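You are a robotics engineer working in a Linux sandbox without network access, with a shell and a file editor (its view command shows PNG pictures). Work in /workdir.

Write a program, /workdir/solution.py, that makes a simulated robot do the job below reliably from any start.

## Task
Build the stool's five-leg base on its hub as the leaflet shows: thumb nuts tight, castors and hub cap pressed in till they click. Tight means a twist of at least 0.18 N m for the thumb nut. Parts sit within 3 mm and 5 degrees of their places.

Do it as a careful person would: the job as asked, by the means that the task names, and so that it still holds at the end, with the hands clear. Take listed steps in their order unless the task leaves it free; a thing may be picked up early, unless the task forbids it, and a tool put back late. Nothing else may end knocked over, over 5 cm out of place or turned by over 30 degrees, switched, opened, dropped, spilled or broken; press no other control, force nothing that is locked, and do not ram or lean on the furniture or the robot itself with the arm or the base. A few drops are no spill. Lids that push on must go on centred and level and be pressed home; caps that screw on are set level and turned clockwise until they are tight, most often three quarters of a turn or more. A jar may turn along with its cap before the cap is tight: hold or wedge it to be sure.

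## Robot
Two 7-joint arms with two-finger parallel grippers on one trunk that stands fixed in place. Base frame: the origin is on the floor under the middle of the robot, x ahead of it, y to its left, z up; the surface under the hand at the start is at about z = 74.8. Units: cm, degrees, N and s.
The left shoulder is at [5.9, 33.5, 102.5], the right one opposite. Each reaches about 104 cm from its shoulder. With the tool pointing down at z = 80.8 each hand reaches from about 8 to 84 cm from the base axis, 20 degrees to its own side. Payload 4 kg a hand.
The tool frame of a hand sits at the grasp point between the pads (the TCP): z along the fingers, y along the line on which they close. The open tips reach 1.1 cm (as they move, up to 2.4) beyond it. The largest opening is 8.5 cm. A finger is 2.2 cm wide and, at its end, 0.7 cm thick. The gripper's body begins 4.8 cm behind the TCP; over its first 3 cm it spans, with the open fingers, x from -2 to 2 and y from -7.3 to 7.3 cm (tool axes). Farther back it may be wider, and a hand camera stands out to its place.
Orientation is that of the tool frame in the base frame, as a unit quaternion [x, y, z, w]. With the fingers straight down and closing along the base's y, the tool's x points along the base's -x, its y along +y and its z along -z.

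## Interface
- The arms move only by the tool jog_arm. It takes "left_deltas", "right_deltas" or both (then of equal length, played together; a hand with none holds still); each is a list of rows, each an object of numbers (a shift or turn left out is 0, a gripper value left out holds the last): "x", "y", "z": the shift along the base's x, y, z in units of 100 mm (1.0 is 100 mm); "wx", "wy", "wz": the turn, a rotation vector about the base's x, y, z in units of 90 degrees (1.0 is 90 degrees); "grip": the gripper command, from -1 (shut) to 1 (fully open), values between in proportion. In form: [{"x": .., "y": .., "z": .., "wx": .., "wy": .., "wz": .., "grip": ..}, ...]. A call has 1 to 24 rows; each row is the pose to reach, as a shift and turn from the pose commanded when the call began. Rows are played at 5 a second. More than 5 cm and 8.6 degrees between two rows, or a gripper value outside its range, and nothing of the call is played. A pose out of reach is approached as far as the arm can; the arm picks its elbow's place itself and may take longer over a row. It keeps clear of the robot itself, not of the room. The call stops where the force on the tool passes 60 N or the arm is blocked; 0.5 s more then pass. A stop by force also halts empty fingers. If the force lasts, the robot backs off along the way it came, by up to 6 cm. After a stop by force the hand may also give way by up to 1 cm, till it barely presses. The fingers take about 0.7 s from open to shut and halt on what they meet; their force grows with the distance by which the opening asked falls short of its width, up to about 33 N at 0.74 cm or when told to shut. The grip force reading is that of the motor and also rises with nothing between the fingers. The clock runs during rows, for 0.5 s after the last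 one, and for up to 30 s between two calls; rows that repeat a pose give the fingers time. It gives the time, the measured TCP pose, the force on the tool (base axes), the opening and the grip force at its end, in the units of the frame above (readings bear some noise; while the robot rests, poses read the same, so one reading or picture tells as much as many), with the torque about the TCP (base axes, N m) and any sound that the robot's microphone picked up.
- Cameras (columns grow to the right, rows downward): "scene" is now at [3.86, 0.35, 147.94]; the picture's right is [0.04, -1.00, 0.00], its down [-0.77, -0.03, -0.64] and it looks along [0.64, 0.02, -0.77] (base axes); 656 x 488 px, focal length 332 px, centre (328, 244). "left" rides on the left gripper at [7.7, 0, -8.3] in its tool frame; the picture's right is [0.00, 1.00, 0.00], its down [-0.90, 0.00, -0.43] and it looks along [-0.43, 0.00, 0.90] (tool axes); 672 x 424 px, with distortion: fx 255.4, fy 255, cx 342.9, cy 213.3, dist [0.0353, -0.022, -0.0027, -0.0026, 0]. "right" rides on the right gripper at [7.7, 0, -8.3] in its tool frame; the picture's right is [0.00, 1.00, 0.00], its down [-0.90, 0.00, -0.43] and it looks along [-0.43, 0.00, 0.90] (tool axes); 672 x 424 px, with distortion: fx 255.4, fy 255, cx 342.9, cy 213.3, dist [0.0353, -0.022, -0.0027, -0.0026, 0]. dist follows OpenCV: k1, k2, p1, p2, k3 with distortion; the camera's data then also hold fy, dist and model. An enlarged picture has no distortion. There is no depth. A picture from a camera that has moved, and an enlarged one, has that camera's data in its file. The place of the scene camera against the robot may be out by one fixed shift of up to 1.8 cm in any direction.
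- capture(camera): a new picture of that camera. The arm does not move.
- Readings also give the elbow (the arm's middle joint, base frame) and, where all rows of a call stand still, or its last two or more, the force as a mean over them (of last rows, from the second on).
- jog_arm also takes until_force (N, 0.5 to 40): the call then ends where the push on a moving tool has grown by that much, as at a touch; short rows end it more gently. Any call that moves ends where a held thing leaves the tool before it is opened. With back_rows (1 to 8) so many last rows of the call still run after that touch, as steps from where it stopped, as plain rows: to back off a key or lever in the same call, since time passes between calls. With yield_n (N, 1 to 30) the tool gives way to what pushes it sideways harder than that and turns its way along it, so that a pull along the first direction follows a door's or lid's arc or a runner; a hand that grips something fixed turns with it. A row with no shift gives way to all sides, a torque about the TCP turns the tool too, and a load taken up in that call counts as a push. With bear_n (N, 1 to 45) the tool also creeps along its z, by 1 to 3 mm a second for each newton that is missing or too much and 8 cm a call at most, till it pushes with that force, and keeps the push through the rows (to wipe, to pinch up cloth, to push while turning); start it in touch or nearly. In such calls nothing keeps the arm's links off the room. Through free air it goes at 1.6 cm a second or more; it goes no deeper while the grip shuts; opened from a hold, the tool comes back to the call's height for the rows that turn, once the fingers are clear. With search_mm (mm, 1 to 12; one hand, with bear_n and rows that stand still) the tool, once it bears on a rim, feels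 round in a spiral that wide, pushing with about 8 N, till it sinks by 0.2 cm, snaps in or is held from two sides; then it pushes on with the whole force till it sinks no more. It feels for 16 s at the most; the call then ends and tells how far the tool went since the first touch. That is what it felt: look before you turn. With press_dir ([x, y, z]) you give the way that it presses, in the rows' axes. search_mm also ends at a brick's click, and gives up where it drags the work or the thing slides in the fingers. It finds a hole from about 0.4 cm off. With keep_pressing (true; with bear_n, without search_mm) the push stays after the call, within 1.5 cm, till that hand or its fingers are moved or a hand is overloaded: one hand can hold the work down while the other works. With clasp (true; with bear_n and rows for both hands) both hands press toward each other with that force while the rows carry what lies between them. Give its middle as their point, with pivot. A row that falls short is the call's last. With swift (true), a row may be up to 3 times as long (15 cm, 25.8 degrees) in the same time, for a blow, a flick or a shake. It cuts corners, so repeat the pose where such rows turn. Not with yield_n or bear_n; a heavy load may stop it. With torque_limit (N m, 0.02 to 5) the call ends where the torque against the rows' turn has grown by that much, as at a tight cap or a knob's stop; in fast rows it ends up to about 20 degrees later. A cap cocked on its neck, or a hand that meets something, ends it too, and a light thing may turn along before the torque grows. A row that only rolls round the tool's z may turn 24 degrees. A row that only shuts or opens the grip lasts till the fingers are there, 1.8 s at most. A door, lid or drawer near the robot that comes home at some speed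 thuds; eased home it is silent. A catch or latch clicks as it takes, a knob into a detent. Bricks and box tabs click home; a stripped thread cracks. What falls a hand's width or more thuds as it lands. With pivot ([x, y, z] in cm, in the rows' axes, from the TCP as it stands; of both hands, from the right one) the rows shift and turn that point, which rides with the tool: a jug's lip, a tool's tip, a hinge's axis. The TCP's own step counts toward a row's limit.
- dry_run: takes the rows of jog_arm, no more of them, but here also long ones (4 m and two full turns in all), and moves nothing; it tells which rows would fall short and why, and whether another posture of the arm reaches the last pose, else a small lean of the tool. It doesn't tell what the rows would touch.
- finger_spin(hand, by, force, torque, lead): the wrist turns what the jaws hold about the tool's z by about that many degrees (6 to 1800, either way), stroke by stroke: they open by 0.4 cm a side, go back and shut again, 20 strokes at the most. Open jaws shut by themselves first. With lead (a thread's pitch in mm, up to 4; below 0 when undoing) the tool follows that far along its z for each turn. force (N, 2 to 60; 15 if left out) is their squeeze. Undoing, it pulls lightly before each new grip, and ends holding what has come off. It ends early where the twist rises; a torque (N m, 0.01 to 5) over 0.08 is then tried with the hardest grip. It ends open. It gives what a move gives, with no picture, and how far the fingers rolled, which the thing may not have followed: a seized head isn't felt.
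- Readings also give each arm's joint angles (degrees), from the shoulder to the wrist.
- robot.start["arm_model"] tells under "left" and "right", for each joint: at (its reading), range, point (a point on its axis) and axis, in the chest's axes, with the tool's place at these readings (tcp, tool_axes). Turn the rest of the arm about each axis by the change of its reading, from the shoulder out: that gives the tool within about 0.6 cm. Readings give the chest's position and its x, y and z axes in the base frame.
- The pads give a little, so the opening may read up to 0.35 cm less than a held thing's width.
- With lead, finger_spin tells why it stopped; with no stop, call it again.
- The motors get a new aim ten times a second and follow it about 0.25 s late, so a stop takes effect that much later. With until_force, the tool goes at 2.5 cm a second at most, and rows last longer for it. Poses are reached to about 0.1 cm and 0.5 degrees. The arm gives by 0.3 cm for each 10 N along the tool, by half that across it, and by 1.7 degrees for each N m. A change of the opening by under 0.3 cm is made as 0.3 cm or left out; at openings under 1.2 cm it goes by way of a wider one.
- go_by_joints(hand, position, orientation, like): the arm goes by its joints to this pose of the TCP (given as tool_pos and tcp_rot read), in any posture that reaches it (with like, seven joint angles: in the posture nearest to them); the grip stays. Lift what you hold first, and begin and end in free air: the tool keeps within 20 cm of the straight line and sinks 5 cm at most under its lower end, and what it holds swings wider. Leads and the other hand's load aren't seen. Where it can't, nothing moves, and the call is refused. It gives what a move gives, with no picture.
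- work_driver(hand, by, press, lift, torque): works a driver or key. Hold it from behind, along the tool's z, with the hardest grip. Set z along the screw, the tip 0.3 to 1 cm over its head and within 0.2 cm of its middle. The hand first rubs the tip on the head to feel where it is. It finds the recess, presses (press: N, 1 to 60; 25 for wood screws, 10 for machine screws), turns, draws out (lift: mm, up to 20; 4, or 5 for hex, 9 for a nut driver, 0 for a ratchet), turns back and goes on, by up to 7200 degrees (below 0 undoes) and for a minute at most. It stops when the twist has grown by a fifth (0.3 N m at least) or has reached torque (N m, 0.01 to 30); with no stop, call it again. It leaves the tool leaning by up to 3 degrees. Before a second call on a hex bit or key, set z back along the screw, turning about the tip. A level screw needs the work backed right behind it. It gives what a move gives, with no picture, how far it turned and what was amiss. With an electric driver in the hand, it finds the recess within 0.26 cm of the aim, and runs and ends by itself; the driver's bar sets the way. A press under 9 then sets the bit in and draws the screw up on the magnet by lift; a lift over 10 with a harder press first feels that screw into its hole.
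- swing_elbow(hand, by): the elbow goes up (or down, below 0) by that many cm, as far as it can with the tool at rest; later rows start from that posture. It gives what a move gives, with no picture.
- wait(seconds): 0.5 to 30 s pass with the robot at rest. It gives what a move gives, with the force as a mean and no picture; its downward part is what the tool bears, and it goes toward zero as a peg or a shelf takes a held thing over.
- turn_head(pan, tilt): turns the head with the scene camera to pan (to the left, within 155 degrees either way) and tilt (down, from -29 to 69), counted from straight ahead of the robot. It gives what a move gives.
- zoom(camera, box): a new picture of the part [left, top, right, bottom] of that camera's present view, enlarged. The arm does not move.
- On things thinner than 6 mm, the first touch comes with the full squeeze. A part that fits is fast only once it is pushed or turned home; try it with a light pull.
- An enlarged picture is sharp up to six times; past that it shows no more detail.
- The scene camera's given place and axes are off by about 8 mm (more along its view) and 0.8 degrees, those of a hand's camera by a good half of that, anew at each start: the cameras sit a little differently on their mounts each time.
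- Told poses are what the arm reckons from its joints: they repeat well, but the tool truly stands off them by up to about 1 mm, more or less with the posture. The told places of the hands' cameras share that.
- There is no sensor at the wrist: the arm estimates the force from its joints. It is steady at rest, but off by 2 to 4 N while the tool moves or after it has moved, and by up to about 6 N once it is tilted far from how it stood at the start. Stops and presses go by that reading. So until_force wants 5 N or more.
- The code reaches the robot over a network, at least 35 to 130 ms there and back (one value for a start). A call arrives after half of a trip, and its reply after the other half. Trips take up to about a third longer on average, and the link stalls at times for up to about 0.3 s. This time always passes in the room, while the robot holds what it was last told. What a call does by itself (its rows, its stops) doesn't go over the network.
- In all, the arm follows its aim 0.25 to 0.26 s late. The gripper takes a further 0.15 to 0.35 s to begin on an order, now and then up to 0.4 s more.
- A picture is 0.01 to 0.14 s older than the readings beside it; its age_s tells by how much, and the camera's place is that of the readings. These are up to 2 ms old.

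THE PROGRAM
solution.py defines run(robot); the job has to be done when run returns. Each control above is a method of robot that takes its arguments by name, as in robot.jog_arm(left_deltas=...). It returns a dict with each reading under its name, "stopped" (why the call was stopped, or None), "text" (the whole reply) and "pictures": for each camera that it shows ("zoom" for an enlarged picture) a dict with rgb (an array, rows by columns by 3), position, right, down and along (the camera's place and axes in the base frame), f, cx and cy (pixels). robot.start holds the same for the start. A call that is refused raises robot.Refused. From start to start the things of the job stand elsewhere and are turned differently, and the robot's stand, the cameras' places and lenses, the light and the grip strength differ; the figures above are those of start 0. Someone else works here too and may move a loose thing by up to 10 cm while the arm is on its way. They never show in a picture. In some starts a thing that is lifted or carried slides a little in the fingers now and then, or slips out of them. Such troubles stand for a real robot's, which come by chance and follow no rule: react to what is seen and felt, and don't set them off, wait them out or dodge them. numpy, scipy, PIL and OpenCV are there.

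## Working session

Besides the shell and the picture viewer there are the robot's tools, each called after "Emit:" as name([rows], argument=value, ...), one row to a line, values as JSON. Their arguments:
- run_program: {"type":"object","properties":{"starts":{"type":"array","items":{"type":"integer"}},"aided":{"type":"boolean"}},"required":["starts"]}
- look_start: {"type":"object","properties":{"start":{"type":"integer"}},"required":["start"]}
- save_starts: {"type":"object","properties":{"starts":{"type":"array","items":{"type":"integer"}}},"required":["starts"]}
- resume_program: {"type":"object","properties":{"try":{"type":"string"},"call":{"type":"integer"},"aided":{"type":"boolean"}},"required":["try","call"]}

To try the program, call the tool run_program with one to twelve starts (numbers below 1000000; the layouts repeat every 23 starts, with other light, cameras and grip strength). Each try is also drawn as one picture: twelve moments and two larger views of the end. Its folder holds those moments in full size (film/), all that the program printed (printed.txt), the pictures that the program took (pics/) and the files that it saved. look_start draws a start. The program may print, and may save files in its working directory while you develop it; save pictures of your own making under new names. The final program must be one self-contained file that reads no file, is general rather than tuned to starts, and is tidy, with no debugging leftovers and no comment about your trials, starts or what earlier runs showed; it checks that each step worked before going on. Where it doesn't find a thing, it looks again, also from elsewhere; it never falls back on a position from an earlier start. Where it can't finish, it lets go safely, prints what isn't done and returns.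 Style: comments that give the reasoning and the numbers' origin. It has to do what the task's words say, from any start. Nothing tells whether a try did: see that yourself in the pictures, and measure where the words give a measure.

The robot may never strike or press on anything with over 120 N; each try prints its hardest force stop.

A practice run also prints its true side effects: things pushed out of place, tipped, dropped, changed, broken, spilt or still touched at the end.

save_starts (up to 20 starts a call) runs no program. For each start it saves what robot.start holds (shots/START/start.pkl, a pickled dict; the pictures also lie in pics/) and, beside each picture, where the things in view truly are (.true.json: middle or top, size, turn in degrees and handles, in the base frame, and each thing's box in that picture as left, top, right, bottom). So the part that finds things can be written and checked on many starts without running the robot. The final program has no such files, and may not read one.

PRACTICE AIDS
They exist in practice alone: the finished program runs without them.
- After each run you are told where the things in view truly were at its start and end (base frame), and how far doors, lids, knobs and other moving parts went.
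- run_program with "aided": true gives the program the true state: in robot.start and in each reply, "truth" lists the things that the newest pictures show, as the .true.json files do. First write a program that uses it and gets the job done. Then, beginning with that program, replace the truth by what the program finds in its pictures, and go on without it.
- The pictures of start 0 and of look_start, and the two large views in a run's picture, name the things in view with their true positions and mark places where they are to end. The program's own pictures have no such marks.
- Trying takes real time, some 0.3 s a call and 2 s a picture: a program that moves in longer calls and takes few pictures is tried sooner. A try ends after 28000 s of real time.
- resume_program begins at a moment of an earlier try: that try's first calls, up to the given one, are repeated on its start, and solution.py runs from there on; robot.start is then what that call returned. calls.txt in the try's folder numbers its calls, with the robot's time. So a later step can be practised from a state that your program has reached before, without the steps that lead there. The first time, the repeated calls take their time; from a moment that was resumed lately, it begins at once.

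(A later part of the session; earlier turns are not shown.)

Emit:
run_program(starts=[10,33,0,4,8,7,1,3,6], aided=true)

```text
start 10: the program ran to its end; ended at 2464 s after 971 calls; force stops 0; side effects: none; picture: runs/017_start10/film.png
truly, at the start (base frame, cm): stool leg middle [43.3, 27.9, 75.2], turned -90.0 degrees; stool leg middle [50.2, 33.9, 75.2], turned -102.0 degrees; stool leg middle [54.6, 19.3, 75.2], turned -3.0 degrees; stool leg middle [62.6, 32.2, 75.2], turned 73.0 degrees; stool leg middle [82.7, 39.7, 75.2], turned 8.0 degrees; clamp ring middle [51.6, -35.9, 76.2], turned -64.0 degrees; thumb nut middle [47.7, -15.7, 75.2], turned 152.0 degrees; stool castor middle [49.7, 7.5, 77.4], turned 104.0 degrees; thumb nut middle [70.5, -14.1, 75.2], turned 107.0 degrees; stool castor middle [67.2, -37.4, 77.0], turned 34.0 degrees; thumb nut middle [81.4, -22.3, 75.2], turned -88.0 degrees; stool castor middle [58.5, -9.2, 77.4], turned 53.0 degrees; thumb nut middle [86.2, -35.5, 75.2], turned 37.0 degrees; stool castor middle [48.9, -1.9, 77.4], turned -152.0 degrees; thumb nut middle [67.3, -28.9, 76.0], turned 160.0 degrees; stool castor middle [67.6, -20.9, 76.9], turned -116.0 degrees
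truly, at the end (base frame, cm): stool leg middle [50.7, 6.2, 78.8], turned 144.0 degrees; stool leg middle [50.8, -7.2, 78.8], turned -144.0 degrees; stool leg middle [63.6, 10.4, 78.8], turned 72.0 degrees; stool leg middle [71.5, -0.5, 78.8], turned 0.0 degrees; stool leg middle [63.6, -11.4, 78.8], turned -72.0 degrees; clamp ring middle [60.1, -0.4, 80.6], turned -18.0 degrees; thumb nut middle [65.2, -0.5, 81.6], turned 82.0 degrees; stool castor middle [44.3, -12.0, 81.4], turned -142.0 degrees; thumb nut middle [55.8, -3.5, 81.6], turned -59.0 degrees; stool castor middle [79.6, -0.5, 81.4], turned 0.0 degrees; thumb nut middle [55.8, 2.6, 81.6], turned 14.0 degrees; stool castor middle [66.1, 18.1, 81.4], turned 71.0 degrees; thumb nut middle [61.6, 4.5, 81.6], turned 62.0 degrees; stool castor middle [66.1, -19.1, 81.4], turned -72.0 degrees; thumb nut middle [61.6, -5.4, 81.6], turned 128.0 degrees; stool castor middle [44.2, 10.9, 81.4], turned 143.0 degrees
a part slipped out of the fingers
a part slipped out of the fingers
The base is built.

start 33: the program ran to its end; ended at 2312 s after 872 calls; force stops 0; side effects: none; picture: runs/017_start33/film.png
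truly, at the start (base frame, cm): stool leg middle [43.3, 27.9, 75.2], turned -90.0 degrees; stool leg middle [50.2, 33.9, 75.2], turned -102.0 degrees; stool leg middle [54.6, 19.3, 75.2], turned -3.0 degrees; stool leg middle [62.6, 32.2, 75.2], turned 73.0 degrees; stool leg middle [82.7, 39.7, 75.2], turned 8.0 degrees; clamp ring middle [51.6, -35.9, 76.2], turned -64.0 degrees; thumb nut middle [47.7, -15.7, 75.2], turned 152.0 degrees; stool castor middle [49.7, 7.5, 77.4], turned 104.0 degrees; thumb nut middle [70.5, -14.1, 75.2], turned 107.0 degrees; stool castor middle [67.2, -37.4, 77.0], turned 34.0 degrees; thumb nut middle [81.4, -22.3, 75.2], turned -88.0 degrees; stool castor middle [58.5, -9.2, 77.4], turned 53.0 degrees; thumb nut middle [86.2, -35.5, 75.2], turned 37.0 degrees; stool castor middle [48.9, -1.9, 77.4], turned -152.0 degrees; thumb nut middle [67.3, -28.9, 76.0], turned 160.0 degrees; stool castor middle [67.6, -20.9, 76.9], turned -116.0 degrees
truly, at the end (base frame, cm): stool leg middle [50.7, 6.3, 78.8], turned 144.0 degrees; stool leg middle [50.8, -7.2, 78.8], turned -144.0 degrees; stool leg middle [63.6, 10.5, 78.8], turned 72.0 degrees; stool leg middle [71.5, -0.4, 78.8], turned 0.0 degrees; stool leg middle [63.6, -11.4, 78.8], turned -72.0 degrees; clamp ring middle [60.0, -0.4, 80.6], turned 125.0 degrees; thumb nut middle [65.2, -0.5, 81.6], turned 135.0 degrees; stool castor middle [79.6, -0.4, 81.4], turned 0.0 degrees; thumb nut middle [55.8, -3.5, 81.6], turned 168.0 degrees; stool castor middle [66.1, 18.2, 81.4], turned 72.0 degrees; thumb nut middle [55.8, 2.6, 81.6], turned -150.0 degrees; stool castor middle [44.2, 11.0, 81.4], turned 144.0 degrees; thumb nut middle [61.6, 4.5, 81.6], turned -179.0 degrees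; stool castor middle [66.1, -19.1, 81.4], turned -72.0 degrees; thumb nut middle [61.6, -5.4, 81.6], turned -115.0 degrees; stool castor middle [44.2, -12.0, 81.4], turned -144.0 degrees
The base is built.

start 0: the program ran to its end; ended at 2117 s after 767 calls; force stops 0; side effects: none; picture: runs/017_start0/film.png
truly, at the start (base frame, cm): stool leg middle [46.6, 23.7, 75.2], turned 179.0 degrees; stool leg middle [35.6, 41.8, 75.2], turned -84.0 degrees; stool leg middle [48.9, 37.1, 75.2], turned -82.0 degrees; stool leg middle [56.9, 41.2, 75.2], turned -83.0 degrees; stool leg middle [74.1, 36.5, 75.2], turned 31.0 degrees; clamp ring middle [41.1, -34.4, 76.2], turned -70.0 degrees; thumb nut middle [70.1, -2.1, 75.2], turned 72.0 degrees; stool castor middle [62.6, -10.0, 76.2], turned 124.0 degrees; thumb nut middle [54.3, -30.2, 76.0], turned 26.0 degrees; stool castor middle [48.6, -15.0, 76.4], turned 178.0 degrees; thumb nut middle [56.9, -35.8, 76.0], turned -86.0 degrees; stool castor middle [56.6, 11.8, 77.4], turned -139.0 degrees; thumb nut middle [80.4, -31.5, 75.2], turned 94.0 degrees; stool castor middle [56.6, -19.3, 78.1], turned -90.0 degrees; thumb nut middle [60.1, -43.9, 75.1], turned -52.0 degrees; stool castor middle [72.7, -22.9, 76.2], turned 70.0 degrees
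truly, at the end (base frame, cm): stool leg middle [40.8, -2.3, 78.8], turned -144.0 degrees; stool leg middle [53.6, -6.5, 78.8], turned -72.0 degrees; stool leg middle [40.8, 11.2, 78.8], turned 144.0 degrees; stool leg middle [53.5, 15.4, 78.8], turned 72.0 degrees; stool leg middle [61.6, 4.5, 78.8], turned 0.0 degrees; clamp ring middle [50.0, 4.6, 80.6], turned -18.0 degrees; thumb nut middle [45.8, 7.6, 81.6], turned -101.0 degrees; stool castor middle [69.6, 4.5, 81.4], turned 3.0 degrees; thumb nut middle [51.6, -0.4, 81.6], turned 32.0 degrees; stool castor middle [34.2, -7.0, 81.4], turned -144.0 degrees; thumb nut middle [45.8, 1.4, 81.6], turned 144.0 degrees; stool castor middle [34.2, 16.0, 81.4], turned 144.0 degrees; thumb nut middle [55.2, 4.5, 81.6], turned -38.0 degrees; stool castor middle [56.0, -14.2, 81.4], turned -73.0 degrees; thumb nut middle [51.6, 9.4, 81.6], turned -159.0 degrees; stool castor middle [56.1, 23.1, 81.4], turned 72.0 degrees
the left arm fell short of a pose
The base is built.

start 4: the program ran to its end; ended at 2601 s after 1014 calls; force stops 0; side effects: none; picture: runs/017_start4/film.png
truly, at the start (base frame, cm): stool leg middle [40.5, 51.0, 75.2], turned 75.0 degrees; stool leg middle [45.3, 32.9, 75.2], turned -92.0 degrees; stool leg middle [56.0, 40.3, 75.2], turned 73.0 degrees; stool leg middle [67.1, 32.5, 75.2], turned -56.0 degrees; stool leg middle [76.5, 52.1, 75.2], turned -56.0 degrees; clamp ring middle [47.0, -25.3, 76.2], turned -93.0 degrees; thumb nut middle [87.5, -17.6, 75.2], turned 1.0 degrees; stool castor middle [72.8, -7.2, 76.2], turned 24.0 degrees; thumb nut middle [70.6, -30.5, 76.0], turned 173.0 degrees; stool castor middle [57.4, -0.8, 77.4], turned -111.0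 degrees; thumb nut middle [53.4, -9.9, 75.3], turned -31.0 degrees; stool castor middle [62.7, -24.2, 77.0], turned -60.0 degrees; thumb nut middle [68.9, -39.2, 75.2], turned 152.0 degrees; stool castor middle [44.5, -7.1, 76.2], turned -160.0 degrees; thumb nut middle [65.0, -30.3, 76.0], turned 177.0 degrees; stool castor middle [72.6, 18.4, 76.2], turned 39.0 degrees
truly, at the end (base frame, cm): stool leg middle [58.6, -1.4, 78.8], turned -72.0 degrees; stool leg middle [45.7, 16.2, 78.8], turned 144.0 degrees; stool leg middle [66.5, 9.5, 78.8], turned 0.0 degrees; stool leg middle [58.5, 20.5, 78.8], turned 72.0 degrees; stool leg middle [45.7, 2.8, 78.8], turned -144.0 degrees; clamp ring middle [55.0, 9.5, 80.6], turned -90.0 degrees; thumb nut middle [56.6, 14.5, 81.6], turned -57.0 degrees; stool castor middle [39.2, 21.0, 81.4], turned 144.0 degrees; thumb nut middle [50.8, 6.5, 81.6], turned -131.0 degrees; stool castor middle [39.2, -2.0, 81.4], turned -143.0 degrees; thumb nut middle [50.8, 12.6, 81.6], turned -114.0 degrees; stool castor middle [61.0, -9.1, 81.4], turned -72.0 degrees; thumb nut middle [60.2, 9.5, 81.6], turned 82.0 degrees; stool castor middle [61.1, 28.1, 81.4], turned 72.0 degrees; thumb nut middle [56.6, 4.6, 81.6], turned 174.0 degrees; stool castor middle [74.6, 9.5, 81.4], turned 1.0 degrees
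the castor doesn't go in; it goes back to be taken anew
the castor doesn't go in; it goes back to be taken anew
the castor doesn't go in; it goes back to be taken anew
the castor doesn't go in; it goes back to be taken anew
the castor doesn't go in; it goes back to be taken anew
the left arm fell short of a pose
The base is built.

start 8: the program ran to its end; ended at 2170 s after 785 calls; force stops 0; side effects: none; picture: runs/017_start8/film.png
truly, at the start (base frame, cm): stool leg middle [37.2, 29.9, 75.2], turned -85.0 degrees; stool leg middle [44.1, 36.0, 75.2], turned -93.0 degrees; stool leg middle [55.0, 37.2, 75.2], turned -86.0 degrees; stool leg middle [62.6, 37.2, 75.2], turned -87.0 degrees; stool leg middle [64.4, 21.1, 75.2], turned 23.0 degrees; clamp ring middle [41.3, -35.2, 76.2], turned -65.0 degrees; thumb nut middle [43.5, -53.4, 75.2], turned -93.0 degrees; stool castor middle [49.2, -14.1, 77.4], turned -59.0 degrees; thumb nut middle [37.6, -16.7, 75.2], turned 84.0 degrees; stool castor middle [66.9, -12.4, 76.8], turned 57.0 degrees; thumb nut middle [62.8, -31.3, 76.0], turned -127.0 degrees; stool castor middle [41.2, -4.2, 77.4], turned 14.0 degrees; thumb nut middle [54.4, -50.0, 75.2], turned 100.0 degrees; stool castor middle [55.9, -30.6, 77.0], turned -176.0 degrees; thumb nut middle [73.0, -0.7, 75.2], turned 115.0 degrees; stool castor middle [61.6, 0.3, 77.4], turned -73.0 degrees
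truly, at the end (base frame, cm): stool leg middle [40.8, -7.2, 78.8], turned -144.0 degrees; stool leg middle [40.7, 6.2, 78.8], turned 144.0 degrees; stool leg middle [61.5, -0.5, 78.8], turned 0.0 degrees; stool leg middle [53.5, -11.4, 78.8], turned -72.0 degrees; stool leg middle [53.6, 10.4, 78.8], turned 72.0 degrees; clamp ring middle [50.0, -0.5, 80.6], turned -18.0 degrees; thumb nut middle [55.2, -0.5, 81.6], turned -41.0 degrees; stool castor middle [34.2, -12.0, 81.4], turned -143.0 degrees; thumb nut middle [45.8, 2.6, 81.6], turned -3.0 degrees; stool castor middle [69.6, -0.5, 81.4], turned 0.0 degrees; thumb nut middle [51.6, -5.4, 81.6], turned -123.0 degrees; stool castor middle [56.0, -19.1, 81.4], turned -72.0 degrees; thumb nut middle [45.8, -3.5, 81.6], turned -176.0 degrees; stool castor middle [56.1, 18.1, 81.4], turned 72.0 degrees; thumb nut middle [51.6, 4.5, 81.6], turned 45.0 degrees; stool castor middle [34.2, 11.0, 81.4], turned 144.0 degrees
The base is built.

start 7: the program ran to its end; ended at 2261 s after 810 calls; force stops 0; side effects: none; picture: runs/017_start7/film.png
truly, at the start (base frame, cm): stool leg middle [44.6, 33.7, 75.2], turned 76.0 degrees; stool leg middle [51.8, 51.0, 75.2], turned -89.0 degrees; stool leg middle [57.0, 47.8, 75.2], turned -92.0 degrees; stool leg middle [65.7, 52.3, 75.2], turned -114.0 degrees; stool leg middle [78.4, 54.6, 75.2], turned -128.0 degrees; clamp ring middle [51.9, -21.3, 76.2], turned -72.0 degrees; thumb nut middle [66.7, -33.4, 75.2], turned 166.0 degrees; stool castor middle [69.8, 9.3, 77.4], turned -30.0 degrees; thumb nut middle [73.7, -36.3, 75.2], turned -157.0 degrees; stool castor middle [43.5, 14.2, 77.3], turned -136.0 degrees; thumb nut middle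 [45.0, -1.0, 75.2], turned -75.0 degrees; stool castor middle [75.5, -15.2, 77.0], turned 124.0 degrees; thumb nut middle [63.9, -27.2, 76.0], turned 123.0 degrees; stool castor middle [68.6, 23.9, 77.4], turned 167.0 degrees; thumb nut middle [71.6, -0.5, 75.2], turned -118.0 degrees; stool castor middle [79.4, -4.0, 76.4], turned 21.0 degrees
truly, at the end (base frame, cm): stool leg middle [50.8, 21.2, 78.8], turned 144.0 degrees; stool leg middle [63.6, 3.6, 78.8], turned -72.0 degrees; stool leg middle [50.7, 7.8, 78.8], turned -144.0 degrees; stool leg middle [63.6, 25.5, 78.8], turned 72.0 degrees; stool leg middle [71.4, 14.5, 78.8], turned 0.0 degrees; clamp ring middle [60.1, 14.5, 80.6], turned -18.0 degrees; thumb nut middle [61.6, 9.6, 81.6], turned -62.0 degrees; stool castor middle [66.1, 33.2, 81.4], turned 72.0 degrees; thumb nut middle [65.2, 14.5, 81.6], turned 6.0 degrees; stool castor middle [66.1, -4.1, 81.4], turned -72.0 degrees; thumb nut middle [61.6, 19.4, 81.6], turned 0.0 degrees; stool castor middle [44.3, 26.0, 81.4], turned 144.0 degrees; thumb nut middle [55.8, 11.4, 81.6], turned 79.0 degrees; stool castor middle [44.2, 3.0, 81.4], turned -144.0 degrees; thumb nut middle [55.8, 17.6, 81.6], turned -132.0 degrees; stool castor middle [79.5, 14.5, 81.4], turned 0.0 degrees
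the right arm fell short of a pose
The base is built.

start 1: the program ran to its end; ended at 2142 s after 748 calls; force stops 0; side effects: none; picture: runs/017_start1/film.png
truly, at the start (base frame, cm): stool leg middle [36.2, 25.6, 75.2], turned 51.0 degrees; stool leg middle [39.8, 10.2, 75.2], turned -160.0 degrees; stool leg middle [47.9, 27.2, 75.2], turned -77.0 degrees; stool leg middle [66.0, 8.0, 75.2], turned 106.0 degrees; stool leg middle [63.6, 24.9, 75.2], turned 17.0 degrees; clamp ring middle [44.9, -43.4, 76.2], turned -63.0 degrees; thumb nut middle [68.1, -47.1, 76.0], turned 22.0 degrees; stool castor middle [41.2, -3.2, 77.4], turned -58.0 degrees; thumb nut middle [43.9, -21.3, 75.2], turned 49.0 degrees; stool castor middle [69.7, -7.7, 77.0], turned 138.0 degrees; thumb nut middle [55.3, -59.3, 75.2], turned -46.0 degrees; stool castor middle [46.4, -14.8, 77.4], turned -165.0 degrees; thumb nut middle [58.9, -49.0, 76.0], turned 99.0 degrees; stool castor middle [56.2, 2.5, 77.4], turned -119.0 degrees; thumb nut middle [38.7, -26.9, 76.0], turned -121.0 degrees; stool castor middle [59.6, -8.8, 77.4], turned -153.0 degrees
truly, at the end (base frame, cm): stool leg middle [40.8, 1.3, 78.8], turned 144.0 degrees; stool leg middle [53.6, -16.4, 78.8], turned -72.0 degrees; stool leg middle [40.7, -12.3, 78.8], turned -144.0 degrees; stool leg middle [53.5, 5.4, 78.8], turned 72.0 degrees; stool leg middle [61.5, -5.5, 78.8], turned 0.0 degrees; clamp ring middle [50.0, -5.4, 80.6], turned -90.0 degrees; thumb nut middle [55.2, -5.5, 81.6], turned -81.0 degrees; stool castor middle [34.1, -17.0, 81.4], turned -144.0 degrees; thumb nut middle [45.8, -8.5, 81.6], turned -119.0 degrees; stool castor middle [69.6, -5.5,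 81.4], turned 0.0 degrees; thumb nut middle [51.6, -0.5, 81.6], turned -31.0 degrees; stool castor middle [34.2, 6.0, 81.4], turned 144.0 degrees; thumb nut middle [45.8, -2.4, 81.6], turned 122.0 degrees; stool castor middle [56.0, 13.1, 81.4], turned 72.0 degrees; thumb nut middle [51.6, -10.4, 81.6], turned 115.0 degrees; stool castor middle [56.1, -24.1, 81.4], turned -72.0 degrees
The base is built.

start 3: the program ran to its end; ended at 2034 s after 725 calls; force stops 0; side effects: none; picture: runs/017_start3/film.png
truly, at the start (base frame, cm): stool leg middle [37.3, 27.7, 75.2], turned 92.0 degrees; stool leg middle [43.5, 33.4, 75.2], turned -86.0 degrees; stool leg middle [64.9, 46.6, 75.2], turned 104.0 degrees; stool leg middle [56.6, 28.9, 75.2], turned -35.0 degrees; stool leg middle [73.5, 34.0, 75.2], turned -90.0 degrees; clamp ring middle [42.2, -34.1, 76.2], turned -70.0 degrees; thumb nut middle [69.2, -30.2, 76.0], turned -108.0 degrees; stool castor middle [34.8, -15.6, 76.8], turned -127.0 degrees; thumb nut middle [68.4, -39.5, 76.0], turned 102.0 degrees; stool castor middle [41.5, 1.4, 77.4], turned -42.0 degrees; thumb nut middle [72.2, 3.5, 75.2], turned 101.0 degrees; stool castor middle [43.6, 10.8, 77.4], turned -78.0 degrees; thumb nut middle [81.1, -21.3, 75.2], turned -130.0 degrees; stool castor middle [65.1, -11.0, 76.2], turned -20.0 degrees; thumb nut middle [72.6, -16.4, 75.2], turned 81.0 degrees; stool castor middle [47.6, -9.9, 77.4], turned -124.0 degrees
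truly, at the end (base frame, cm): stool leg middle [40.8, -2.2, 78.8], turned -144.0 degrees; stool leg middle [40.8, 11.2, 78.8], turned 144.0 degrees; stool leg middle [61.5, 4.5, 78.8], turned 0.0 degrees; stool leg middle [53.6, 15.4, 78.8], turned 72.0 degrees; stool leg middle [53.5, -6.5, 78.8], turned -72.0 degrees; clamp ring middle [50.1, 4.5, 80.6], turned -18.0 degrees; thumb nut middle [55.2, 4.5, 81.6], turned 125.0 degrees; stool castor middle [34.2, 16.0, 81.4], turned 143.0 degrees; thumb nut middle [45.8, 1.4, 81.6], turned 178.0 degrees; stool castor middle [34.2, -7.0, 81.4], turned -144.0 degrees; thumb nut middle [51.6, -0.4, 81.6], turned -103.0 degrees; stool castor middle [56.1, -14.1, 81.4], turned -71.0 degrees; thumb nut middle [45.8, 7.6, 81.6], turned -138.0 degrees; stool castor middle [69.6, 4.5, 81.4], turned 0.0 degrees; thumb nut middle [51.6, 9.4, 81.6], turned 14.0 degrees; stool castor middle [56.1, 23.1, 81.4], turned 72.0 degrees
a part slipped out of the fingers
The base is built.

start 6: the program ran to its end; ended at 2069 s after 751 calls; force stops 0; side effects: none; picture: runs/017_start6/film.png
truly, at the start (base frame, cm): stool leg middle [31.3, 25.7, 75.2], turned -91.0 degrees; stool leg middle [38.3, 31.8, 75.2], turned -77.0 degrees; stool leg middle [45.2, 34.6, 75.2], turned -93.0 degrees; stool leg middle [59.1, 32.3, 75.2], turned 102.0 degrees; stool leg middle [61.9, 13.6, 75.2], turned -105.0 degrees; clamp ring middle [36.9, -38.6, 76.2], turned -69.0 degrees; thumb nut middle [61.0, -18.1, 75.2], turned 68.0 degrees; stool castor middle [54.6, -11.5, 77.4], turned 76.0 degrees; thumb nut middle [67.4, -23.0, 75.2], turned -162.0 degrees; stool castor middle [29.1, -16.4, 76.2], turned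 -45.0 degrees; thumb nut middle [64.9, -9.4, 75.2], turned -79.0 degrees; stool castor middle [51.9, -49.7, 76.2], turned 155.0 degrees; thumb nut middle [80.1, -24.5, 75.2], turned 16.0 degrees; stool castor middle [43.4, -12.3, 77.4], turned 111.0 degrees; thumb nut middle [79.6, -31.4, 75.2], turned -123.0 degrees; stool castor middle [42.2, -20.2, 76.2], turned -134.0 degrees
truly, at the end (base frame, cm): stool leg middle [48.6, -11.3, 78.8], turned -72.0 degrees; stool leg middle [35.7, -7.3, 78.8], turned -144.0 degrees; stool leg middle [48.5, 10.4, 78.8], turned 72.0 degrees; stool leg middle [56.5, -0.5, 78.8], turned 0.0 degrees; stool leg middle [35.7, 6.2, 78.8], turned 144.0 degrees; clamp ring middle [45.0, -0.5, 80.6], turned -18.0 degrees; thumb nut middle [46.6, -5.4, 81.6], turned 45.0 degrees; stool castor middle [29.2, 11.0, 81.4], turned 144.0 degrees; thumb nut middle [40.8, -3.5, 81.6], turned 149.0 degrees; stool castor middle [51.0, 18.1, 81.4], turned 72.0 degrees; thumb nut middle [50.2, -0.5, 81.6], turned -170.0 degrees; stool castor middle [54.8, -26.5, 78.6], turned -61.0 degrees; thumb nut middle [40.8, 2.6, 81.6], turned -9.0 degrees; stool castor middle [29.1, -12.1, 81.4], turned -144.0 degrees; thumb nut middle [46.6, 4.5, 81.6], turned 172.0 degrees; stool castor middle [51.0, -19.1, 81.4], turned -72.0 degrees
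```

```bash
cd /workdir; cat ev.sh; tail -60 runs/017_start6/log.txt | cut -c1-200
```

```text
#!/bin/bash
# ev.sh run start [from] [lines]: events from call number on, shortened
f=$(printf "runs/%03d_start%s/log.txt" $1 $2)
awk -v a=${3:-0} '{n=substr($1,2)+0} n>=a' $f | sed -E 's/ t[0-9]+ +/ /; s/thumb nut/nut/g; s/\[ +/[/g; s/ +/ /g; s/; the commanded pose.*//; s/the twist at the wrist rose to the torque asked for/TIGHT/; s/0\.0+\b/0/g; s/-?0\. /0 /g' | head -${4:-40} | cut -c1-${5:-190}
#622 t1891    in hand [ 0.01  0.01 -0.19  0.25 -0.31  0.63] goal [-0.1  -0.09 -0.03] true[ 0.23  0.14 -0.07]/1
#627 t1914    lower True [-0.21  0.19 -0.   -1.14 -0.69  3.16] F [1.4, 2.1, 5.0]
#631 t1918 inspect right castor[ 59.8 -25.7  78.7]/3 e0.70 -> leg[65. -1. 83.] c1.7 w4.4+2.0 lean 12/15
#632 t1918    short row 10, 11, 12 (row 10: joint 6 at its end (1 is at the shoulder); short by 3.4 cm and 265.0 degrees; another posture of the arm reaches the last pose)
#633 t1918 inspect right castor[ 59.8 -25.7  78.7]/3 e0.70 -> leg[65. -1. 83.] c9.7 w4.4+2.0 lean 12/15
#634 t1918    short row 10, 11, 12 (row 10: joint 6 at its end (1 is at the shoulder); short by 3.4 cm and 265.0 degrees; another posture of the arm reaches the last pose)
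#635 t1918 inspect right castor[ 59.8 -25.7  78.7]/3 e0.70 -> kit[ 60. -24.  80.] c1.4 w4.4+2.0 lean 3/0
#641 t1930 TRANSFER right castor[ 59.8 -25.7  78.7]/3 e0.79 -> kit[ 60. -24.  80.] c-0.1 w4.4+2.0 lean 3/0
#647 t1938    between True e0.79 [0.02 0.05 0.02] 0.5 true[ 0.24  0.2  -0.12]/3
#652 t1946    in hand [ 0.14  0.01  0.1   0.15 -0.04 -0.58] goal [-0.12 -0.03 -0.  ] true[ 0.11  0.03 -0.14]/1
#655 t1952    lower True [-0.04 -0.12  0.36 -0.33  0.52 -0.13] F [3.3, 0.4, 0.7]
#659 t1955 inspect right castor[ 60.5 -23.6  78.7]/3 e0.78 -> leg[65. -1. 83.] c1.4 w4.4+2.0 lean 3/0
#660 t1955    short row 6, 7 (row 6: joint 7 at its end (1 is at the shoulder); short by 0.1 cm and 22.0 degrees; another posture of the arm reaches the last pose)
#661 t1955    short row 6 (row 6: joint 7 at its end (1 is at the shoulder); short by 0.1 cm and 22.0 degrees; another posture of the arm reaches the last pose)
#661 t1955 inspect right castor[ 60.5 -23.6  78.7]/3 e0.78 -> leg[65. -1. 83.] c3.4 w4.4+2.0 lean 27/30
#662 t1955    short row 6, 7 (row 6: joint 6, 7 at its end (1 is at the shoulder); short by 0.3 cm and 29.0 degrees; another posture of the arm reaches the last pose)
#663 t1955    short row 6 (row 6: joint 6, 7 at its end (1 is at the shoulder); short by 0.3 cm and 29.0 degrees; another posture of the arm reaches the last pose)
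#663 t1955 inspect right castor[ 60.5 -23.6  78.7]/3 e0.78 -> leg[65. -1. 83.] c9.4 w4.4+2.0 lean 3/0
#664 t1955    short row 6, 7 (row 6: joint 7 at its end (1 is at the shoulder); short by 0.1 cm and 22.0 degrees; another posture of the arm reaches the last pose)
#665 t1955    short row 6 (row 6: joint 7 at its end (1 is at the shoulder); short by 0.1 cm and 22.0 degrees; another posture of the arm reaches the last pose)
#665 t1955 inspect right castor[ 60.5 -23.6  78.7]/3 e0.78 -> leg[65. -1. 83.] c11.4 w4.4+2.0 lean 27/30
#666 t1955    short row 6, 7 (row 6: joint 6, 7 at its end (1 is at the shoulder); short by 0.3 cm and 29.0 degrees; another posture of the arm reaches the last pose)
#667 t1955    short row 6 (row 6: joint 6, 7 at its end (1 is at the shoulder); short by 0.3 cm and 29.0 degrees; another posture of the arm reaches the last pose)
#667 t1955 TRANSFER right castor[ 60.5 -23.6  78.7]/3 e0.78 -> kit[ 62. -27.  80.] c-1.1 w4.4+2.0 lean 3/0
#668 t1955    short row 11 (row 11: joint 7 at its end (1 is at the shoulder); short by 0.1 cm and 24.0 degrees; another posture of the arm reaches the last pose)
#669 t1955 TRANSFER right castor[ 60.5 -23.6  78.7]/3 e0.78 -> kit[ 61. -23.  80.] c-0.1 w4.4+2.0 lean 3/0
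#676 t1968    between True e0.76 [-0.01 -0.02  0.01] 1.1 true[ 0.19  0.01 -0.12]/3
#681 t1974    in hand [-0.04  0.    0.09  0.01  1.16 -0.42] goal [-0.13 -0.03 -0.  ] true[ 0.14  0.03 -0.08]/1
#684 t1980    lower True [-0.01 -0.12  0.   -0.34  0.03  0.34] F [2.2, -0.2, 5.5]
#688 t1984 inspect right castor[ 61.3 -23.4  78.7]/3 e0.71 -> leg[65. -1. 83.] c1.4 w4.4+2.0 lean 3/0
#689 t1984    short row 6, 7 (row 6: joint 7 at its end (1 is at the shoulder); short by 0.3 cm and 56.0 degrees; another posture of the arm reaches the last pose)
#690 t1984    short row 6 (row 6: joint 7 at its end (1 is at the shoulder); short by 0.3 cm and 56.0 degrees; another posture of the arm reaches the last pose)
#690 t1984 inspect right castor[ 61.3 -23.4  78.7]/3 e0.71 -> leg[65. -1. 83.] c3.1 w4.4+2.0 lean 27/30
#691 t1984    short row 6, 7 (row 6: joint 7 at its end (1 is at the shoulder); short by 0.3 cm and 53.0 degrees; another posture of the arm reaches the last pose)
#692 t1984    short row 6 (row 6: joint 7 at its end (1 is at the shoulder); short by 0.3 cm and 53.0 degrees; another posture of the arm reaches the last pose)
#692 t1984 inspect right castor[ 61.3 -23.4  78.7]/3 e0.71 -> leg[65. -1. 83.] c9.4 w4.4+2.0 lean 3/0
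#693 t1984    short row 6, 7 (row 6: joint 7 at its end (1 is at the shoulder); short by 0.3 cm and 56.0 degrees; another posture of the arm reaches the last pose)
#694 t1984    short row 6 (row 6: joint 7 at its end (1 is at the shoulder); short by 0.3 cm and 56.0 degrees; another posture of the arm reaches the last pose)
#694 t1984 inspect right castor[ 61.3 -23.4  78.7]/3 e0.71 -> leg[65. -1. 83.] c11.1 w4.4+2.0 lean 27/30
#695 t1984    short row 6, 7 (row 6: joint 7 at its end (1 is at the shoulder); short by 0.3 cm and 53.0 degrees; another posture of the arm reaches the last pose)
#696 t1984    short row 6 (row 6: joint 7 at its end (1 is at the shoulder); short by 0.3 cm and 53.0 degrees; another posture of the arm reaches the last pose)
#696 t1984 TRANSFER right castor[ 61.3 -23.4  78.7]/3 e0.71 -> kit[ 53. -24.  80.] c-0.0 w4.4+2.0 lean 3/0
#703 t1995    between True e0.73 [ 0.03  0.04 -0.01] 0.8 true[ 0.18  0.03 -0.12]/3
#708 t2002    in hand [-0.02  0.04  0.01  0.46  0.47 -0.59] goal [ 0.07 -0.01 -0.02] true[ 0.15  0.01 -0.09]/1
#712 t2009    stopped stopped in row 1 (right hand): it sank and bears again, or is held from two sides; the commanded pose is now the measured one {'the right tool went since the first touch': [-0.07
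#713 t2010    lower True [ 0.03  0.07  0.04 -0.29  0.17  0.57] F [-0.5, -0.1, 1.3]
#717 t2014 inspect right castor[ 53.  -23.6  78.7]/3 e0.74 -> leg[65. -1. 83.] c1.9 w4.4+2.0 lean 12/15
#718 t2014    short row 6, 7 (row 6: joint 6, 7 at its end (1 is at the shoulder); short by 0.3 cm and 12.0 degrees; another posture of the arm reaches the last pose)
#719 t2014    short row 6 (row 6: joint 6, 7 at its end (1 is at the shoulder); short by 0.3 cm and 12.0 degrees; another posture of the arm reaches the last pose)
#719 t2014 inspect right castor[ 53.  -23.6  78.7]/3 e0.74 -> leg[65. -1. 83.] c9.9 w4.4+2.0 lean 12/15
#720 t2014    short row 6, 7 (row 6: joint 6, 7 at its end (1 is at the shoulder); short by 0.3 cm and 12.0 degrees; another posture of the arm reaches the last pose)
#721 t2014    short row 6 (row 6: joint 6, 7 at its end (1 is at the shoulder); short by 0.3 cm and 12.0 degrees; another posture of the arm reaches the last pose)
#721 t2014 TRANSFER right castor[ 53.  -23.6  78.7]/3 e0.74 -> kit[ 55. -27.  80.] c-0.7 w4.4+2.0 lean 12/15
#728 t2024    between True e0.73 [-0.   -0.06 -0.02] 1.2 true[ 0.17 -0.   -0.12]/3
#735 t2042    in hand [-0.07 -0.06  0.06 -0.1  -0.05  0.01] goal [-0.15 -0.06  0.01] true[ 0.12  0.16 -0.21]/0
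#739 t2050    stopped stopped in row 1 (right hand): it sank and bears again, or is held from two sides; the commanded pose is now the measured one {'the right tool went since the first touch': [0.12,
#740 t2051    lower True [ 0.05  0.15  0.04  0.18  0.12 -0.38] F [-1.3, -0.1, 2.0]
#744 t2055 inspect right castor[ 54.7 -26.6  78.7]/3 e0.83 -> leg[65. -1. 83.] c1.5 w4.4+2.0 lean 3/0
#751 t2069 ABORT
#751 t2069 end real 1612 s
```

```bash
cd /workdir; grep -n "doesn't go in" runs/017_start4/log.txt | head; N=$(grep -n "doesn't go in" runs/017_start4/log.txt | head -1 | cut -d: -f1); sed -n "$((N-14)),$((N+32))p" runs/017_start4/log.txt | cut -c1-190
```

```text
137:#514 t1756 PRINT the castor doesn't go in; it goes back to be taken anew
148:#559 t1827 PRINT the castor doesn't go in; it goes back to be taken anew
160:#607 t1913 PRINT the castor doesn't go in; it goes back to be taken anew
171:#646 t1976 PRINT the castor doesn't go in; it goes back to be taken anew
184:#696 t2051 PRINT the castor doesn't go in; it goes back to be taken anew
#471 t1671 inspect right castor[ 82.5 -32.5  76.2]/90 e0.00 -> kit[ 62. -15.  80.] c3.4 w4.8+2.0 lean 30/60
#477 t1687    refresh 2s new castor[85.3 -9.8 77.8]/121 e0.24; gone castor[ 82.5 -32.5  76.2]
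#477 t1687 inspect right castor[72.8 -7.4 76.2]/90 e0.43 -> kit[ 62. -15.  80.] c5.2 w4.3+2.0 lean 30/64
#482 t1701    refresh 4s new castor[ 62.  -15.6  78. ]/30 e0.85; gone castor[85.3 -9.8 77.8]
#482 t1701 inspect right castor[ 62.  -15.6  78. ]/30 e0.85 -> leg[61. -9. 83.] c1.7 w4.4+2.0 lean 16/15
#486 t1710    refresh 0s new castor[ 62.4 -15.5  78.7]/16 e0.76; gone castor[ 62.  -15.6  78. ]
#486 t1710 TRANSFER right castor[ 62.4 -15.5  78.7]/16 e0.76 -> leg[61. -9. 83.] c-0.5 w4.4+2.0 lean 16/0
#492 t1718    between True e0.85 [-0.   -0.01  0.01] 1.6 true[-0.13  0.06 -0.1 ]/3
#498 t1729    in hand [ 0.09  0.03  0.03  0.37  0.   -1.28] goal [0.02 0.01 0.01] true[ 0.01  0.31 -0.07]/14
#501 t1735    lower False [-0.    0.04 -0.36  0.01  0.3   0.11] F [0.9, -1.2, 0.5]
#504 t1738    in hand [ 0.03 -0.01 -0.    0.04  0.   -0.14] goal [0.02 0.01 0.01] true[-0.01  0.29 -0.12]/14
#507 t1744    lower False [ 0.03  0.01 -0.3  -0.04 -0.18  0.24] F [1.4, -0.2, -0.3]
#510 t1747    in hand [-0.01 -0.   -0.01  0.03 -0.    0.05] goal [ 0.    0.04 -0.  ] true[ 0.01  0.31 -0.09]/14
#513 t1753    lower False [ 0.02  0.06 -0.34 -0.01 -0.18  0.21] F [0.7, -0.5, -1.2]
#514 t1756 PRINT the castor doesn't go in; it goes back to be taken anew
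#518 t1763    in hand [ 0.05  0.06  0.06  0.48  0.   -0.71] goal [0. 0. 0.] true[-0.19 -0.01 -0.03]/2
#521 t1766    lower True [ 0.03  0.01  0.01 -0.16 -0.38  0.04] F [0.9, 0.1, 4.9]
#525 t1771 TRANSFER right castor[ 62.4 -15.4  78.7]/15 e0.74 -> leg[39. 21. 83.] c-0.1 w4.4+2.0 lean 15/0
#532 t1780    between True e0.86 [ 0.02 -0.03 -0.04] 1.3 true[-0.1  -0.   -0.13]/3
#538 t1793    in hand [-0.02 -0.01  0.07 -0.15  0.    0.55] goal [ 0.01 -0.06  0.01] true[ 0.19 -0.01 -0.12]/12
#541 t1799    lower False [-0.07 -0.04 -0.26 -0.12 -0.11 -0.09] F [1.6, -0.6, -0.6]
#544 t1802    in hand [ 0.01 -0.02  0.01 -0.18 -0.   -0.16] goal [ 0.03 -0.09  0.01] true[ 0.26 -0.04 -0.08]/12
#547 t1808    lower True [ 0.    0.05 -0.25  0.21  0.18  0.05] F [2.8, 1.3, -1.0]
#555 t1818    in hand [-0.   -0.   -0.04  0.13  0.   -0.54] goal [ 0.04 -0.09  0.01] true[ 0.18 -0.03 -0.17]/12
#558 t1824    lower False [-0.04 -0.06 -0.34 -0.1   0.03  0.13] F [1.4, 0.4, -1.2]
#559 t1827 PRINT the castor doesn't go in; it goes back to be taken anew
#563 t1837    in hand [-0.01  0.02  0.08  0.19 -0.   -0.03] goal [0. 0. 0.] true[-0.11  0.02 -0.12]/3
#566 t1840    lower True [-0.03 -0.04 -0.03  0.09 -0.37 -0.42] F [-2.9, -3.3, 4.8]
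#570 t1845 inspect left castor[ 62.4 -15.5  78.7]/15 e0.76 -> leg[61. 28. 83.] c2.8 w4.4+2.0 lean 15/0
#579 t1864 TRANSFER left castor[ 62.3 -15.4  78.5]/12 e0.69 -> leg[39. 21. 83.] c0.6 w4.4+2.0 lean 27/15
#585 t1872    between True e0.73 [-0.09 -0.05  0.11] 2.7 true[-0.05 -0.03  0.04]/3
#591 t1886    in hand [-0.05  0.04 -0.06  0.32 -0.03 -0.04] goal [-0.01 -0.02  0.  ] true[ 0.1  -0.04 -0.1 ]/10
#594 t1892    lower False [ 0.01 -0.02 -0.32 -0.36 -0.15 -0.02] F [1.3, 1.7, -0.3]
#597 t1895    in hand [-0.02  0.04 -0.01  0.24  0.28  0.22] goal [-0.02 -0.04  0.  ] true[ 0.12 -0.03 -0.09]/10
#600 t1901    lower False [ 0.01  0.02 -0.31 -0.22 -0.12 -0.25] F [1.2, 2.2, -1.5]
#603 t1904    in hand [ 0.01  0.    0.01 -0.06 -0.58  0.08] goal [-0.03 -0.03  0.  ] true[ 0.1  -0.02 -0.04]/9
#606 t1910    lower False [-0.   -0.01 -0.35 -0.06 -0.05  0.21] F [0.7, 1.1, -1.8]
#607 t1913 PRINT the castor doesn't go in; it goes back to be taken anew
#611 t1923    in hand [-0.11 -0.02 -0.07  0.02  2.43 -0.35] goal [0. 0. 0.] true[ 0.01  0.04 -0.11]/3
#614 t1926    lower True [-0.06 -0.05  0.54 -0.12  0.13  0.09] F [1.1, -1.7, 2.1]
#618 t1930 TRANSFER left castor[ 62.  -15.4  78.6]/1 e0.74 -> leg[61. 28. 83.] c0.8 w4.4+2.0 lean 15/15
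#625 t1940    between True e0.71 [ 0.    0.01 -0.  ] 0.9 true[ 0.2   0.1  -0.02]/3
#630 t1949    in hand [-0.04  0.03  0.12  0.3   0.7   0.19] goal [-0.01  0.1   0.  ] true[ 0.07  0.23 -0.03]/3
#633 t1955    lower False [ 0.01  0.04 -0.39  0.21  0.3  -0.11] F [1.2, 1.1, -0.4]
#636 t1958    in hand [ 0.05  0.02  0.    0.13 -0.02  0.14] goal [-0.02  0.04  0.  ] true[0.16 0.22 0.01]/3
#639 t1964    lower False [-0.02  0.01 -0.44  0.22  0.31  0.16] F [4.4, -0.2, -0.2]
#642 t1967    in hand [-0.03 -0.   -0.01 -0.    0.74  0.15] goal [0.01 0.05 0.  ] true[ 0.05  0.32 -0.04]/3
```

```bash
cd /workdir; awk '$1>=600 && $1<=700' runs/017_start6/calls.log | grep -E "jog_arm|swing|go_by" | sed -E 's/ F\[.*\] w/ w/; s/\{.*\}//' | cut -c1-130 | awk 'NR%3==0' | head -30; ./ev.sh 17 6 560 16
```

```text
604 t1861 jog_arm right 1  grip 6.8 p[30.06, -72.94, 98.86] w6.8 q[-45, 25, 21, 87, -9, 70, 78]  
612 t1873 jog_arm right 1  p[54.14, -45.2, 83.37] w6.8 q[31, 58, 56, 85, -18, 63, -95]  
617 t1881 jog_arm right 1  grip 0.0 p[52.45, -48.6, 76.88] w4.84 q[27, 63, 53, 90, -21, 53, -92]  
620 t1891 jog_arm right 15  p[60.06, -26.2, 83.16] w4.84 q[-13, 68, 11, 60, -55, 97, -38]  
625 t1895 jog_arm right 16  p[60.03, -26.02, 81.66] w4.84 q[-13, 70, 10, 60, -54, 96, -36] stopped in row 7 (right hand): the forc
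628 t1916 jog_arm right 1  grip 5.7 p[60.24, -26.17, 79.92] w5.68 q[-14, 74, 8, 52, -52, 100, -38]  
638 t1926 jog_arm right 17  p[61.06, -29.38, 86.31] w6.4 q[-6, 52, 11, 67, -35, 81, 0]  
644 t1937 jog_arm right 22  p[59.96, -25.67, 80.97] w6.4 q[14, 44, 11, 87, -11, 47, 20]  
649 t1942 jog_arm right 6  p[59.92, -25.55, 82.57] w4.4 q[14, 43, 11, 86, -11, 49, 20]  
654 t1948 jog_arm right 1  p[60.63, -23.7, 83.63] w4.4 q[27, 48, 32, 80, -26, 60, -51]  
657 t1955 jog_arm right 11  p[60.54, -23.64, 89.72] w5.32 q[28, 43, 33, 77, -24, 67, -53]  
673 t1967 jog_arm right 22  p[60.64, -23.67, 81.03] w6.4 q[28, 49, 30, 83, -25, 54, -48]  
678 t1972 jog_arm right 6  p[60.63, -23.71, 82.62] w4.4 q[28, 47, 30, 83, -24, 56, -49]  
683 t1976 jog_arm right 1  p[61.37, -23.66, 83.58] w4.4 q[29, 49, 38, 80, -33, 62, -75]  
686 t1984 jog_arm right 11  p[61.2, -23.93, 88.95] w5.28 q[29, 45, 39, 76, -30, 69, -77]  
700 t1994 jog_arm right 22  p[61.48, -23.43, 81.08] w6.4 q[31, 52, 38, 79, -30, 59, -77]  
#560 lower True [-0.03 0 0.22 0.08 0.06 -0.03] F [-0.9, 1.4, 1.1]
#561 heard snap
#566 sits True e0.54 [0.03 -0.03 0.09] 1.0 true[0.29 0.06 -0.12]/0
#566 inspect left castor[33. -25.6 78.7]/3 e0.72 -> leg[51. 18. 83.] c1.6 w4.4+2.0 lean 3/0
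#571 short row 6, 7 (row 6: joint 7 at its end (1 is at the shoulder); short by 1.1 cm and 22.0 degrees; another posture of the arm reaches the last pose)
#572 short row 6 (row 6: joint 7 at its end (1 is at the shoulder); short by 1.1 cm and 22.0 degrees; another posture of the arm reaches the last pose)
#572 inspect left castor[33. -25.6 78.7]/3 e0.72 -> leg[51. 18. 83.] c2.2 w4.4+2.0 lean 3/0
#579 TRANSFER left castor[33. -25.4 78.7]/3 e0.72 -> leg[51. 18. 83.] c-0.1 w4.4+2.0 lean 3/0
#585 between True e0.71 [0.04 -0.02 -0.03] 0.6 true[0.1 0.07 -0.12]/3
#591 in hand [0.07 -0.03 0.01 -0.26 0 0.32] goal [0.06 -0.01 0 ] true[0.02 -0.05 -0.1 ]/1
#594 lower True [0.03 0.01 0.18 -0.06 0.28 0.02] F [0.3, -1.2, 1.9]
#595 heard snap
#600 sits True e0.81 [0.04 0 0.05] 1.7 true[0.04 -0.03 -0.12]/0
#600 inspect right castor[52. -49.9 76.2]/90 e0.41 -> kit[30 -26. 80.] c6.8 w4.8+2.0 lean 30/60
#608 TRANSFER right castor[51.8 -49.9 76.2]/90 e0.84 -> kit[63. -25. 80.] c4.2 w4.8+2.0 lean 30/60
#609 short row 11 (row 11: joint 7 at its end (1 is at the shoulder); short by 1.3 cm and 58.0 degrees; another posture of the arm reaches the last pose)
```

```bash
cd /workdir; ./ev.sh 17 4 415 22;  ./ev.sh 17 4 642 36
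```

```text
#415 spin 830 None
#416 spin 720 None
#417 spin 630 TIGHT
#420 sits True e0.78 [0.01 0 0.06] 0.3 true[0.03 0.13 0.01]/0
#420 inspect left castor[54.8 -15.1 78.7]/3 e0.83 -> leg[39. -2. 83.] c0.6 w4.4+2.0 lean 3/0
#425 TRANSFER left castor[54.8 -15. 78.7]/3 e0.81 -> leg[39. -2. 83.] c-0.9 w4.4+2.0 lean 3/0
#431 between True e0.77 [-0.03 0 0.01] 1.4 true[0.11 0.04 -0.06]/3
#436 in hand [-0.02 0.05 0.06 0.49 -0.31 -0.21] goal [0.02 -0.07 0 ] true[0.07 0.07 -0.15]/1
#439 lower True [-0.01 0.03 0.22 0.23 0.06 0.27] F [0.5, 0.9, -1.2]
#440 heard snap
#445 sits True e0.63 [0.04 0.07 0.13] 0.7 true[0.15 0.21 -0.05]/0
#445 inspect right castor[62.6 -24.4 77. ]/90 e0.86 -> kit[47. -16. 80.] c5.9 w4.3+2.0 lean 30/64
#452 TRANSFER right castor[62.7 -24.3 77. ]/90 e0.87 -> kit[62. -16. 80.] c3.2 w4.3+2.0 lean 30/64
#458 between True e0.89 [-0.04 -0.05 0.12] 1.1 true[-0.04 0.21 0.04]/90
#464 in hand [0.06 -0.01 -0.15 -0.09 -0.2 0.33] goal [0.16 -0.01 -0.01] true[0.08 0.17 -0.07]/1
#467 lower True [0 0 -0.02 -0.02 0.05 -0.09] F [0.4, -0.4, 3.9]
#471 refresh 1s new castor[82.5 -32.5 76.2]/90 e0; gone castor[62.4 -15.5 78.7]
#471 inspect right castor[82.5 -32.5 76.2]/90 e0 -> kit[62. -15. 80.] c3.4 w4.8+2.0 lean 30/60
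#477 refresh 2s new castor[85.3 -9.8 77.8]/121 e0.24; gone castor[82.5 -32.5 76.2]
#477 inspect right castor[72.8 -7.4 76.2]/90 e0.43 -> kit[62. -15. 80.] c5.2 w4.3+2.0 lean 30/64
#482 refresh 4s new castor[62. -15.6 78. ]/30 e0.85; gone castor[85.3 -9.8 77.8]
#482 inspect right castor[62. -15.6 78. ]/30 e0.85 -> leg[61. -9. 83.] c1.7 w4.4+2.0 lean 16/15
#642 in hand [-0.03 0 -0.01 0 0.74 0.15] goal [0.01 0.05 0 ] true[0.05 0.32 -0.04]/3
#645 lower False [0.04 0.06 -0.37 0.11 -0.12 0.06] F [0.4, 1.2, 1.0]
#646 PRINT the castor doesn't go in; it goes back to be taken anew
#649 in hand [-0.01 -0.01 0.09 -0.07 0.32 -0.07] goal [0 0 0.] true[0.28 0.02 -0.04]/3
#652 lower True [-0.01 0.03 -0.01 0.04 -0.1 -0.14] F [0.3, 1.6, 2.4]
#656 TRANSFER left castor[62. -15.4 78.6]/3 e0.67 -> leg[61. -9. 83.] c1.1 w4.4+2.0 lean 27/30
#657 short row 9, 10, 11 (row 9: joint 7 at its end (1 is at the shoulder); short by 0.3 cm and 75.0 degrees; another posture of the arm reaches the last pose)
#658 TRANSFER left castor[62. -15.4 78.6]/3 e0.67 -> leg[75. 9. 83.] c1.5 w4.4+2.0 lean 27/30
#665 between True e0.68 [0.04 0 0.07] 3.0 true[0.23 0.12 0.05]/3
#670 in hand [0 -0.06 -0.05 -0.33 -1.96 0.05] goal [0.03 -0.02 0.01] true[0.18 0.02 -0.05]/6
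#673 lower True [0.03 -0.07 -0.24 0.07 0.16 0.17] F [0.8, 0, 1.8]
#681 in hand [-0.05 0.03 -0.08 0.21 -0.27 -0.24] goal [0 -0.04 0.01] true[0.13 0.04 -0.08]/2
#684 lower True [0.02 -0.01 -0.24 0.04 -0.36 0.12] F [0.9, 0, 1.9]
#692 in hand [-0.06 0 -0.03 0.03 1.34 -0.12] goal [0.03 -0.02 0.01] true[0.13 0.02 -0.03]/0
#695 lower False [-0.03 -0.02 -0.34 0.22 -0.32 -0.32] F [-0.2, -1.6, 2.0]
#696 PRINT the castor doesn't go in; it goes back to be taken anew
#697 PRINT the left arm fell short of a pose
#700 look everywhere; missing []
#710 refresh 1s new castor[60.8 -15.8 78.6]/42 e0.38; gone castor[75.5 9.3 84.6]
#710 table 20 ['hub[56.5 9.4 77.8]/0 e0.23', 'kit[56.5 -23.4 75.6]/0 e0.39', 'leaflet[88.5 12. 87.2]/0 e0.48']
#710 inspect right castor[60.8 -15.8 78.6]/42 e0.38 -> leg[61. -9. 83.] c2.5 w4.4+2.0 lean 12/30
#716 TRANSFER right castor[61. -15.7 78.7]/47 e0.77 -> leg[61. -9. 83.] c0.3 w4.4+2.0 lean 17/30
#722 between True e0.80 [0.01 -0.01 -0.01] 0.5 true[0 0.09 -0.11]/42
#728 in hand [0 0.02 -0.04 0.14 -1.73 -0.74] goal [0.01 -0.05 0 ] true[0.02 0.06 -0.05]/5
#732 stopped stopped in row 1 (right hand): it sank and bears again, or is held from two sides
#733 lower True [-0.16 0.04 0.3 0.08 1.8 -0.15] F [1.1, 0.1, 0.8]
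#734 heard snap
#739 sits True e0.85 [-0.04 0.09 0.04] 3.3 true[-0.06 0.24 -0.05]/0
#739 inspect right castor[72.8 -7.4 76.2]/90 e0.78 -> kit[55. -15. 80.] c5.6 w4.3+2.0 lean 30/64
#744 TRANSFER right castor[72.7 -7.3 76.2]/90 e0.87 -> kit[55. -15. 80.] c4.1 w4.3+2.0 lean 30/64
#745 short row 11 (row 11: joint 2, 7 at its end (1 is at the shoulder); short by 0.5 cm and 33.0 degrees; another posture of the arm reaches the last pose)
#746 TRANSFER right castor[72.7 -7.3 76.2]/90 e0.87 -> kit[47. -15. 80.] c4.1 w4.3+2.0 lean 30/64
#747 short row 11 (row 11: joint 2, 7 at its end (1 is at the shoulder); short by 0.6 cm and 28.0 degrees; another posture of the arm reaches the last pose)
#748 TRANSFER right castor[72.7 -7.3 76.2]/90 e0.87 -> kit[40 -15. 80.] c4.2 w4.3+2.0 lean 30/64
#749 short row 10, 11 (row 10: joint 2, 7 at its end (1 is at the shoulder); short by 0.5 cm and 26.0 degrees; another posture of the arm reaches the last pose)
#750 TRANSFER right castor[72.7 -7.3 76.2]/90 e0.87 -> kit[40 -16. 80.] c4.2 w4.3+2.0 lean 30/64
```

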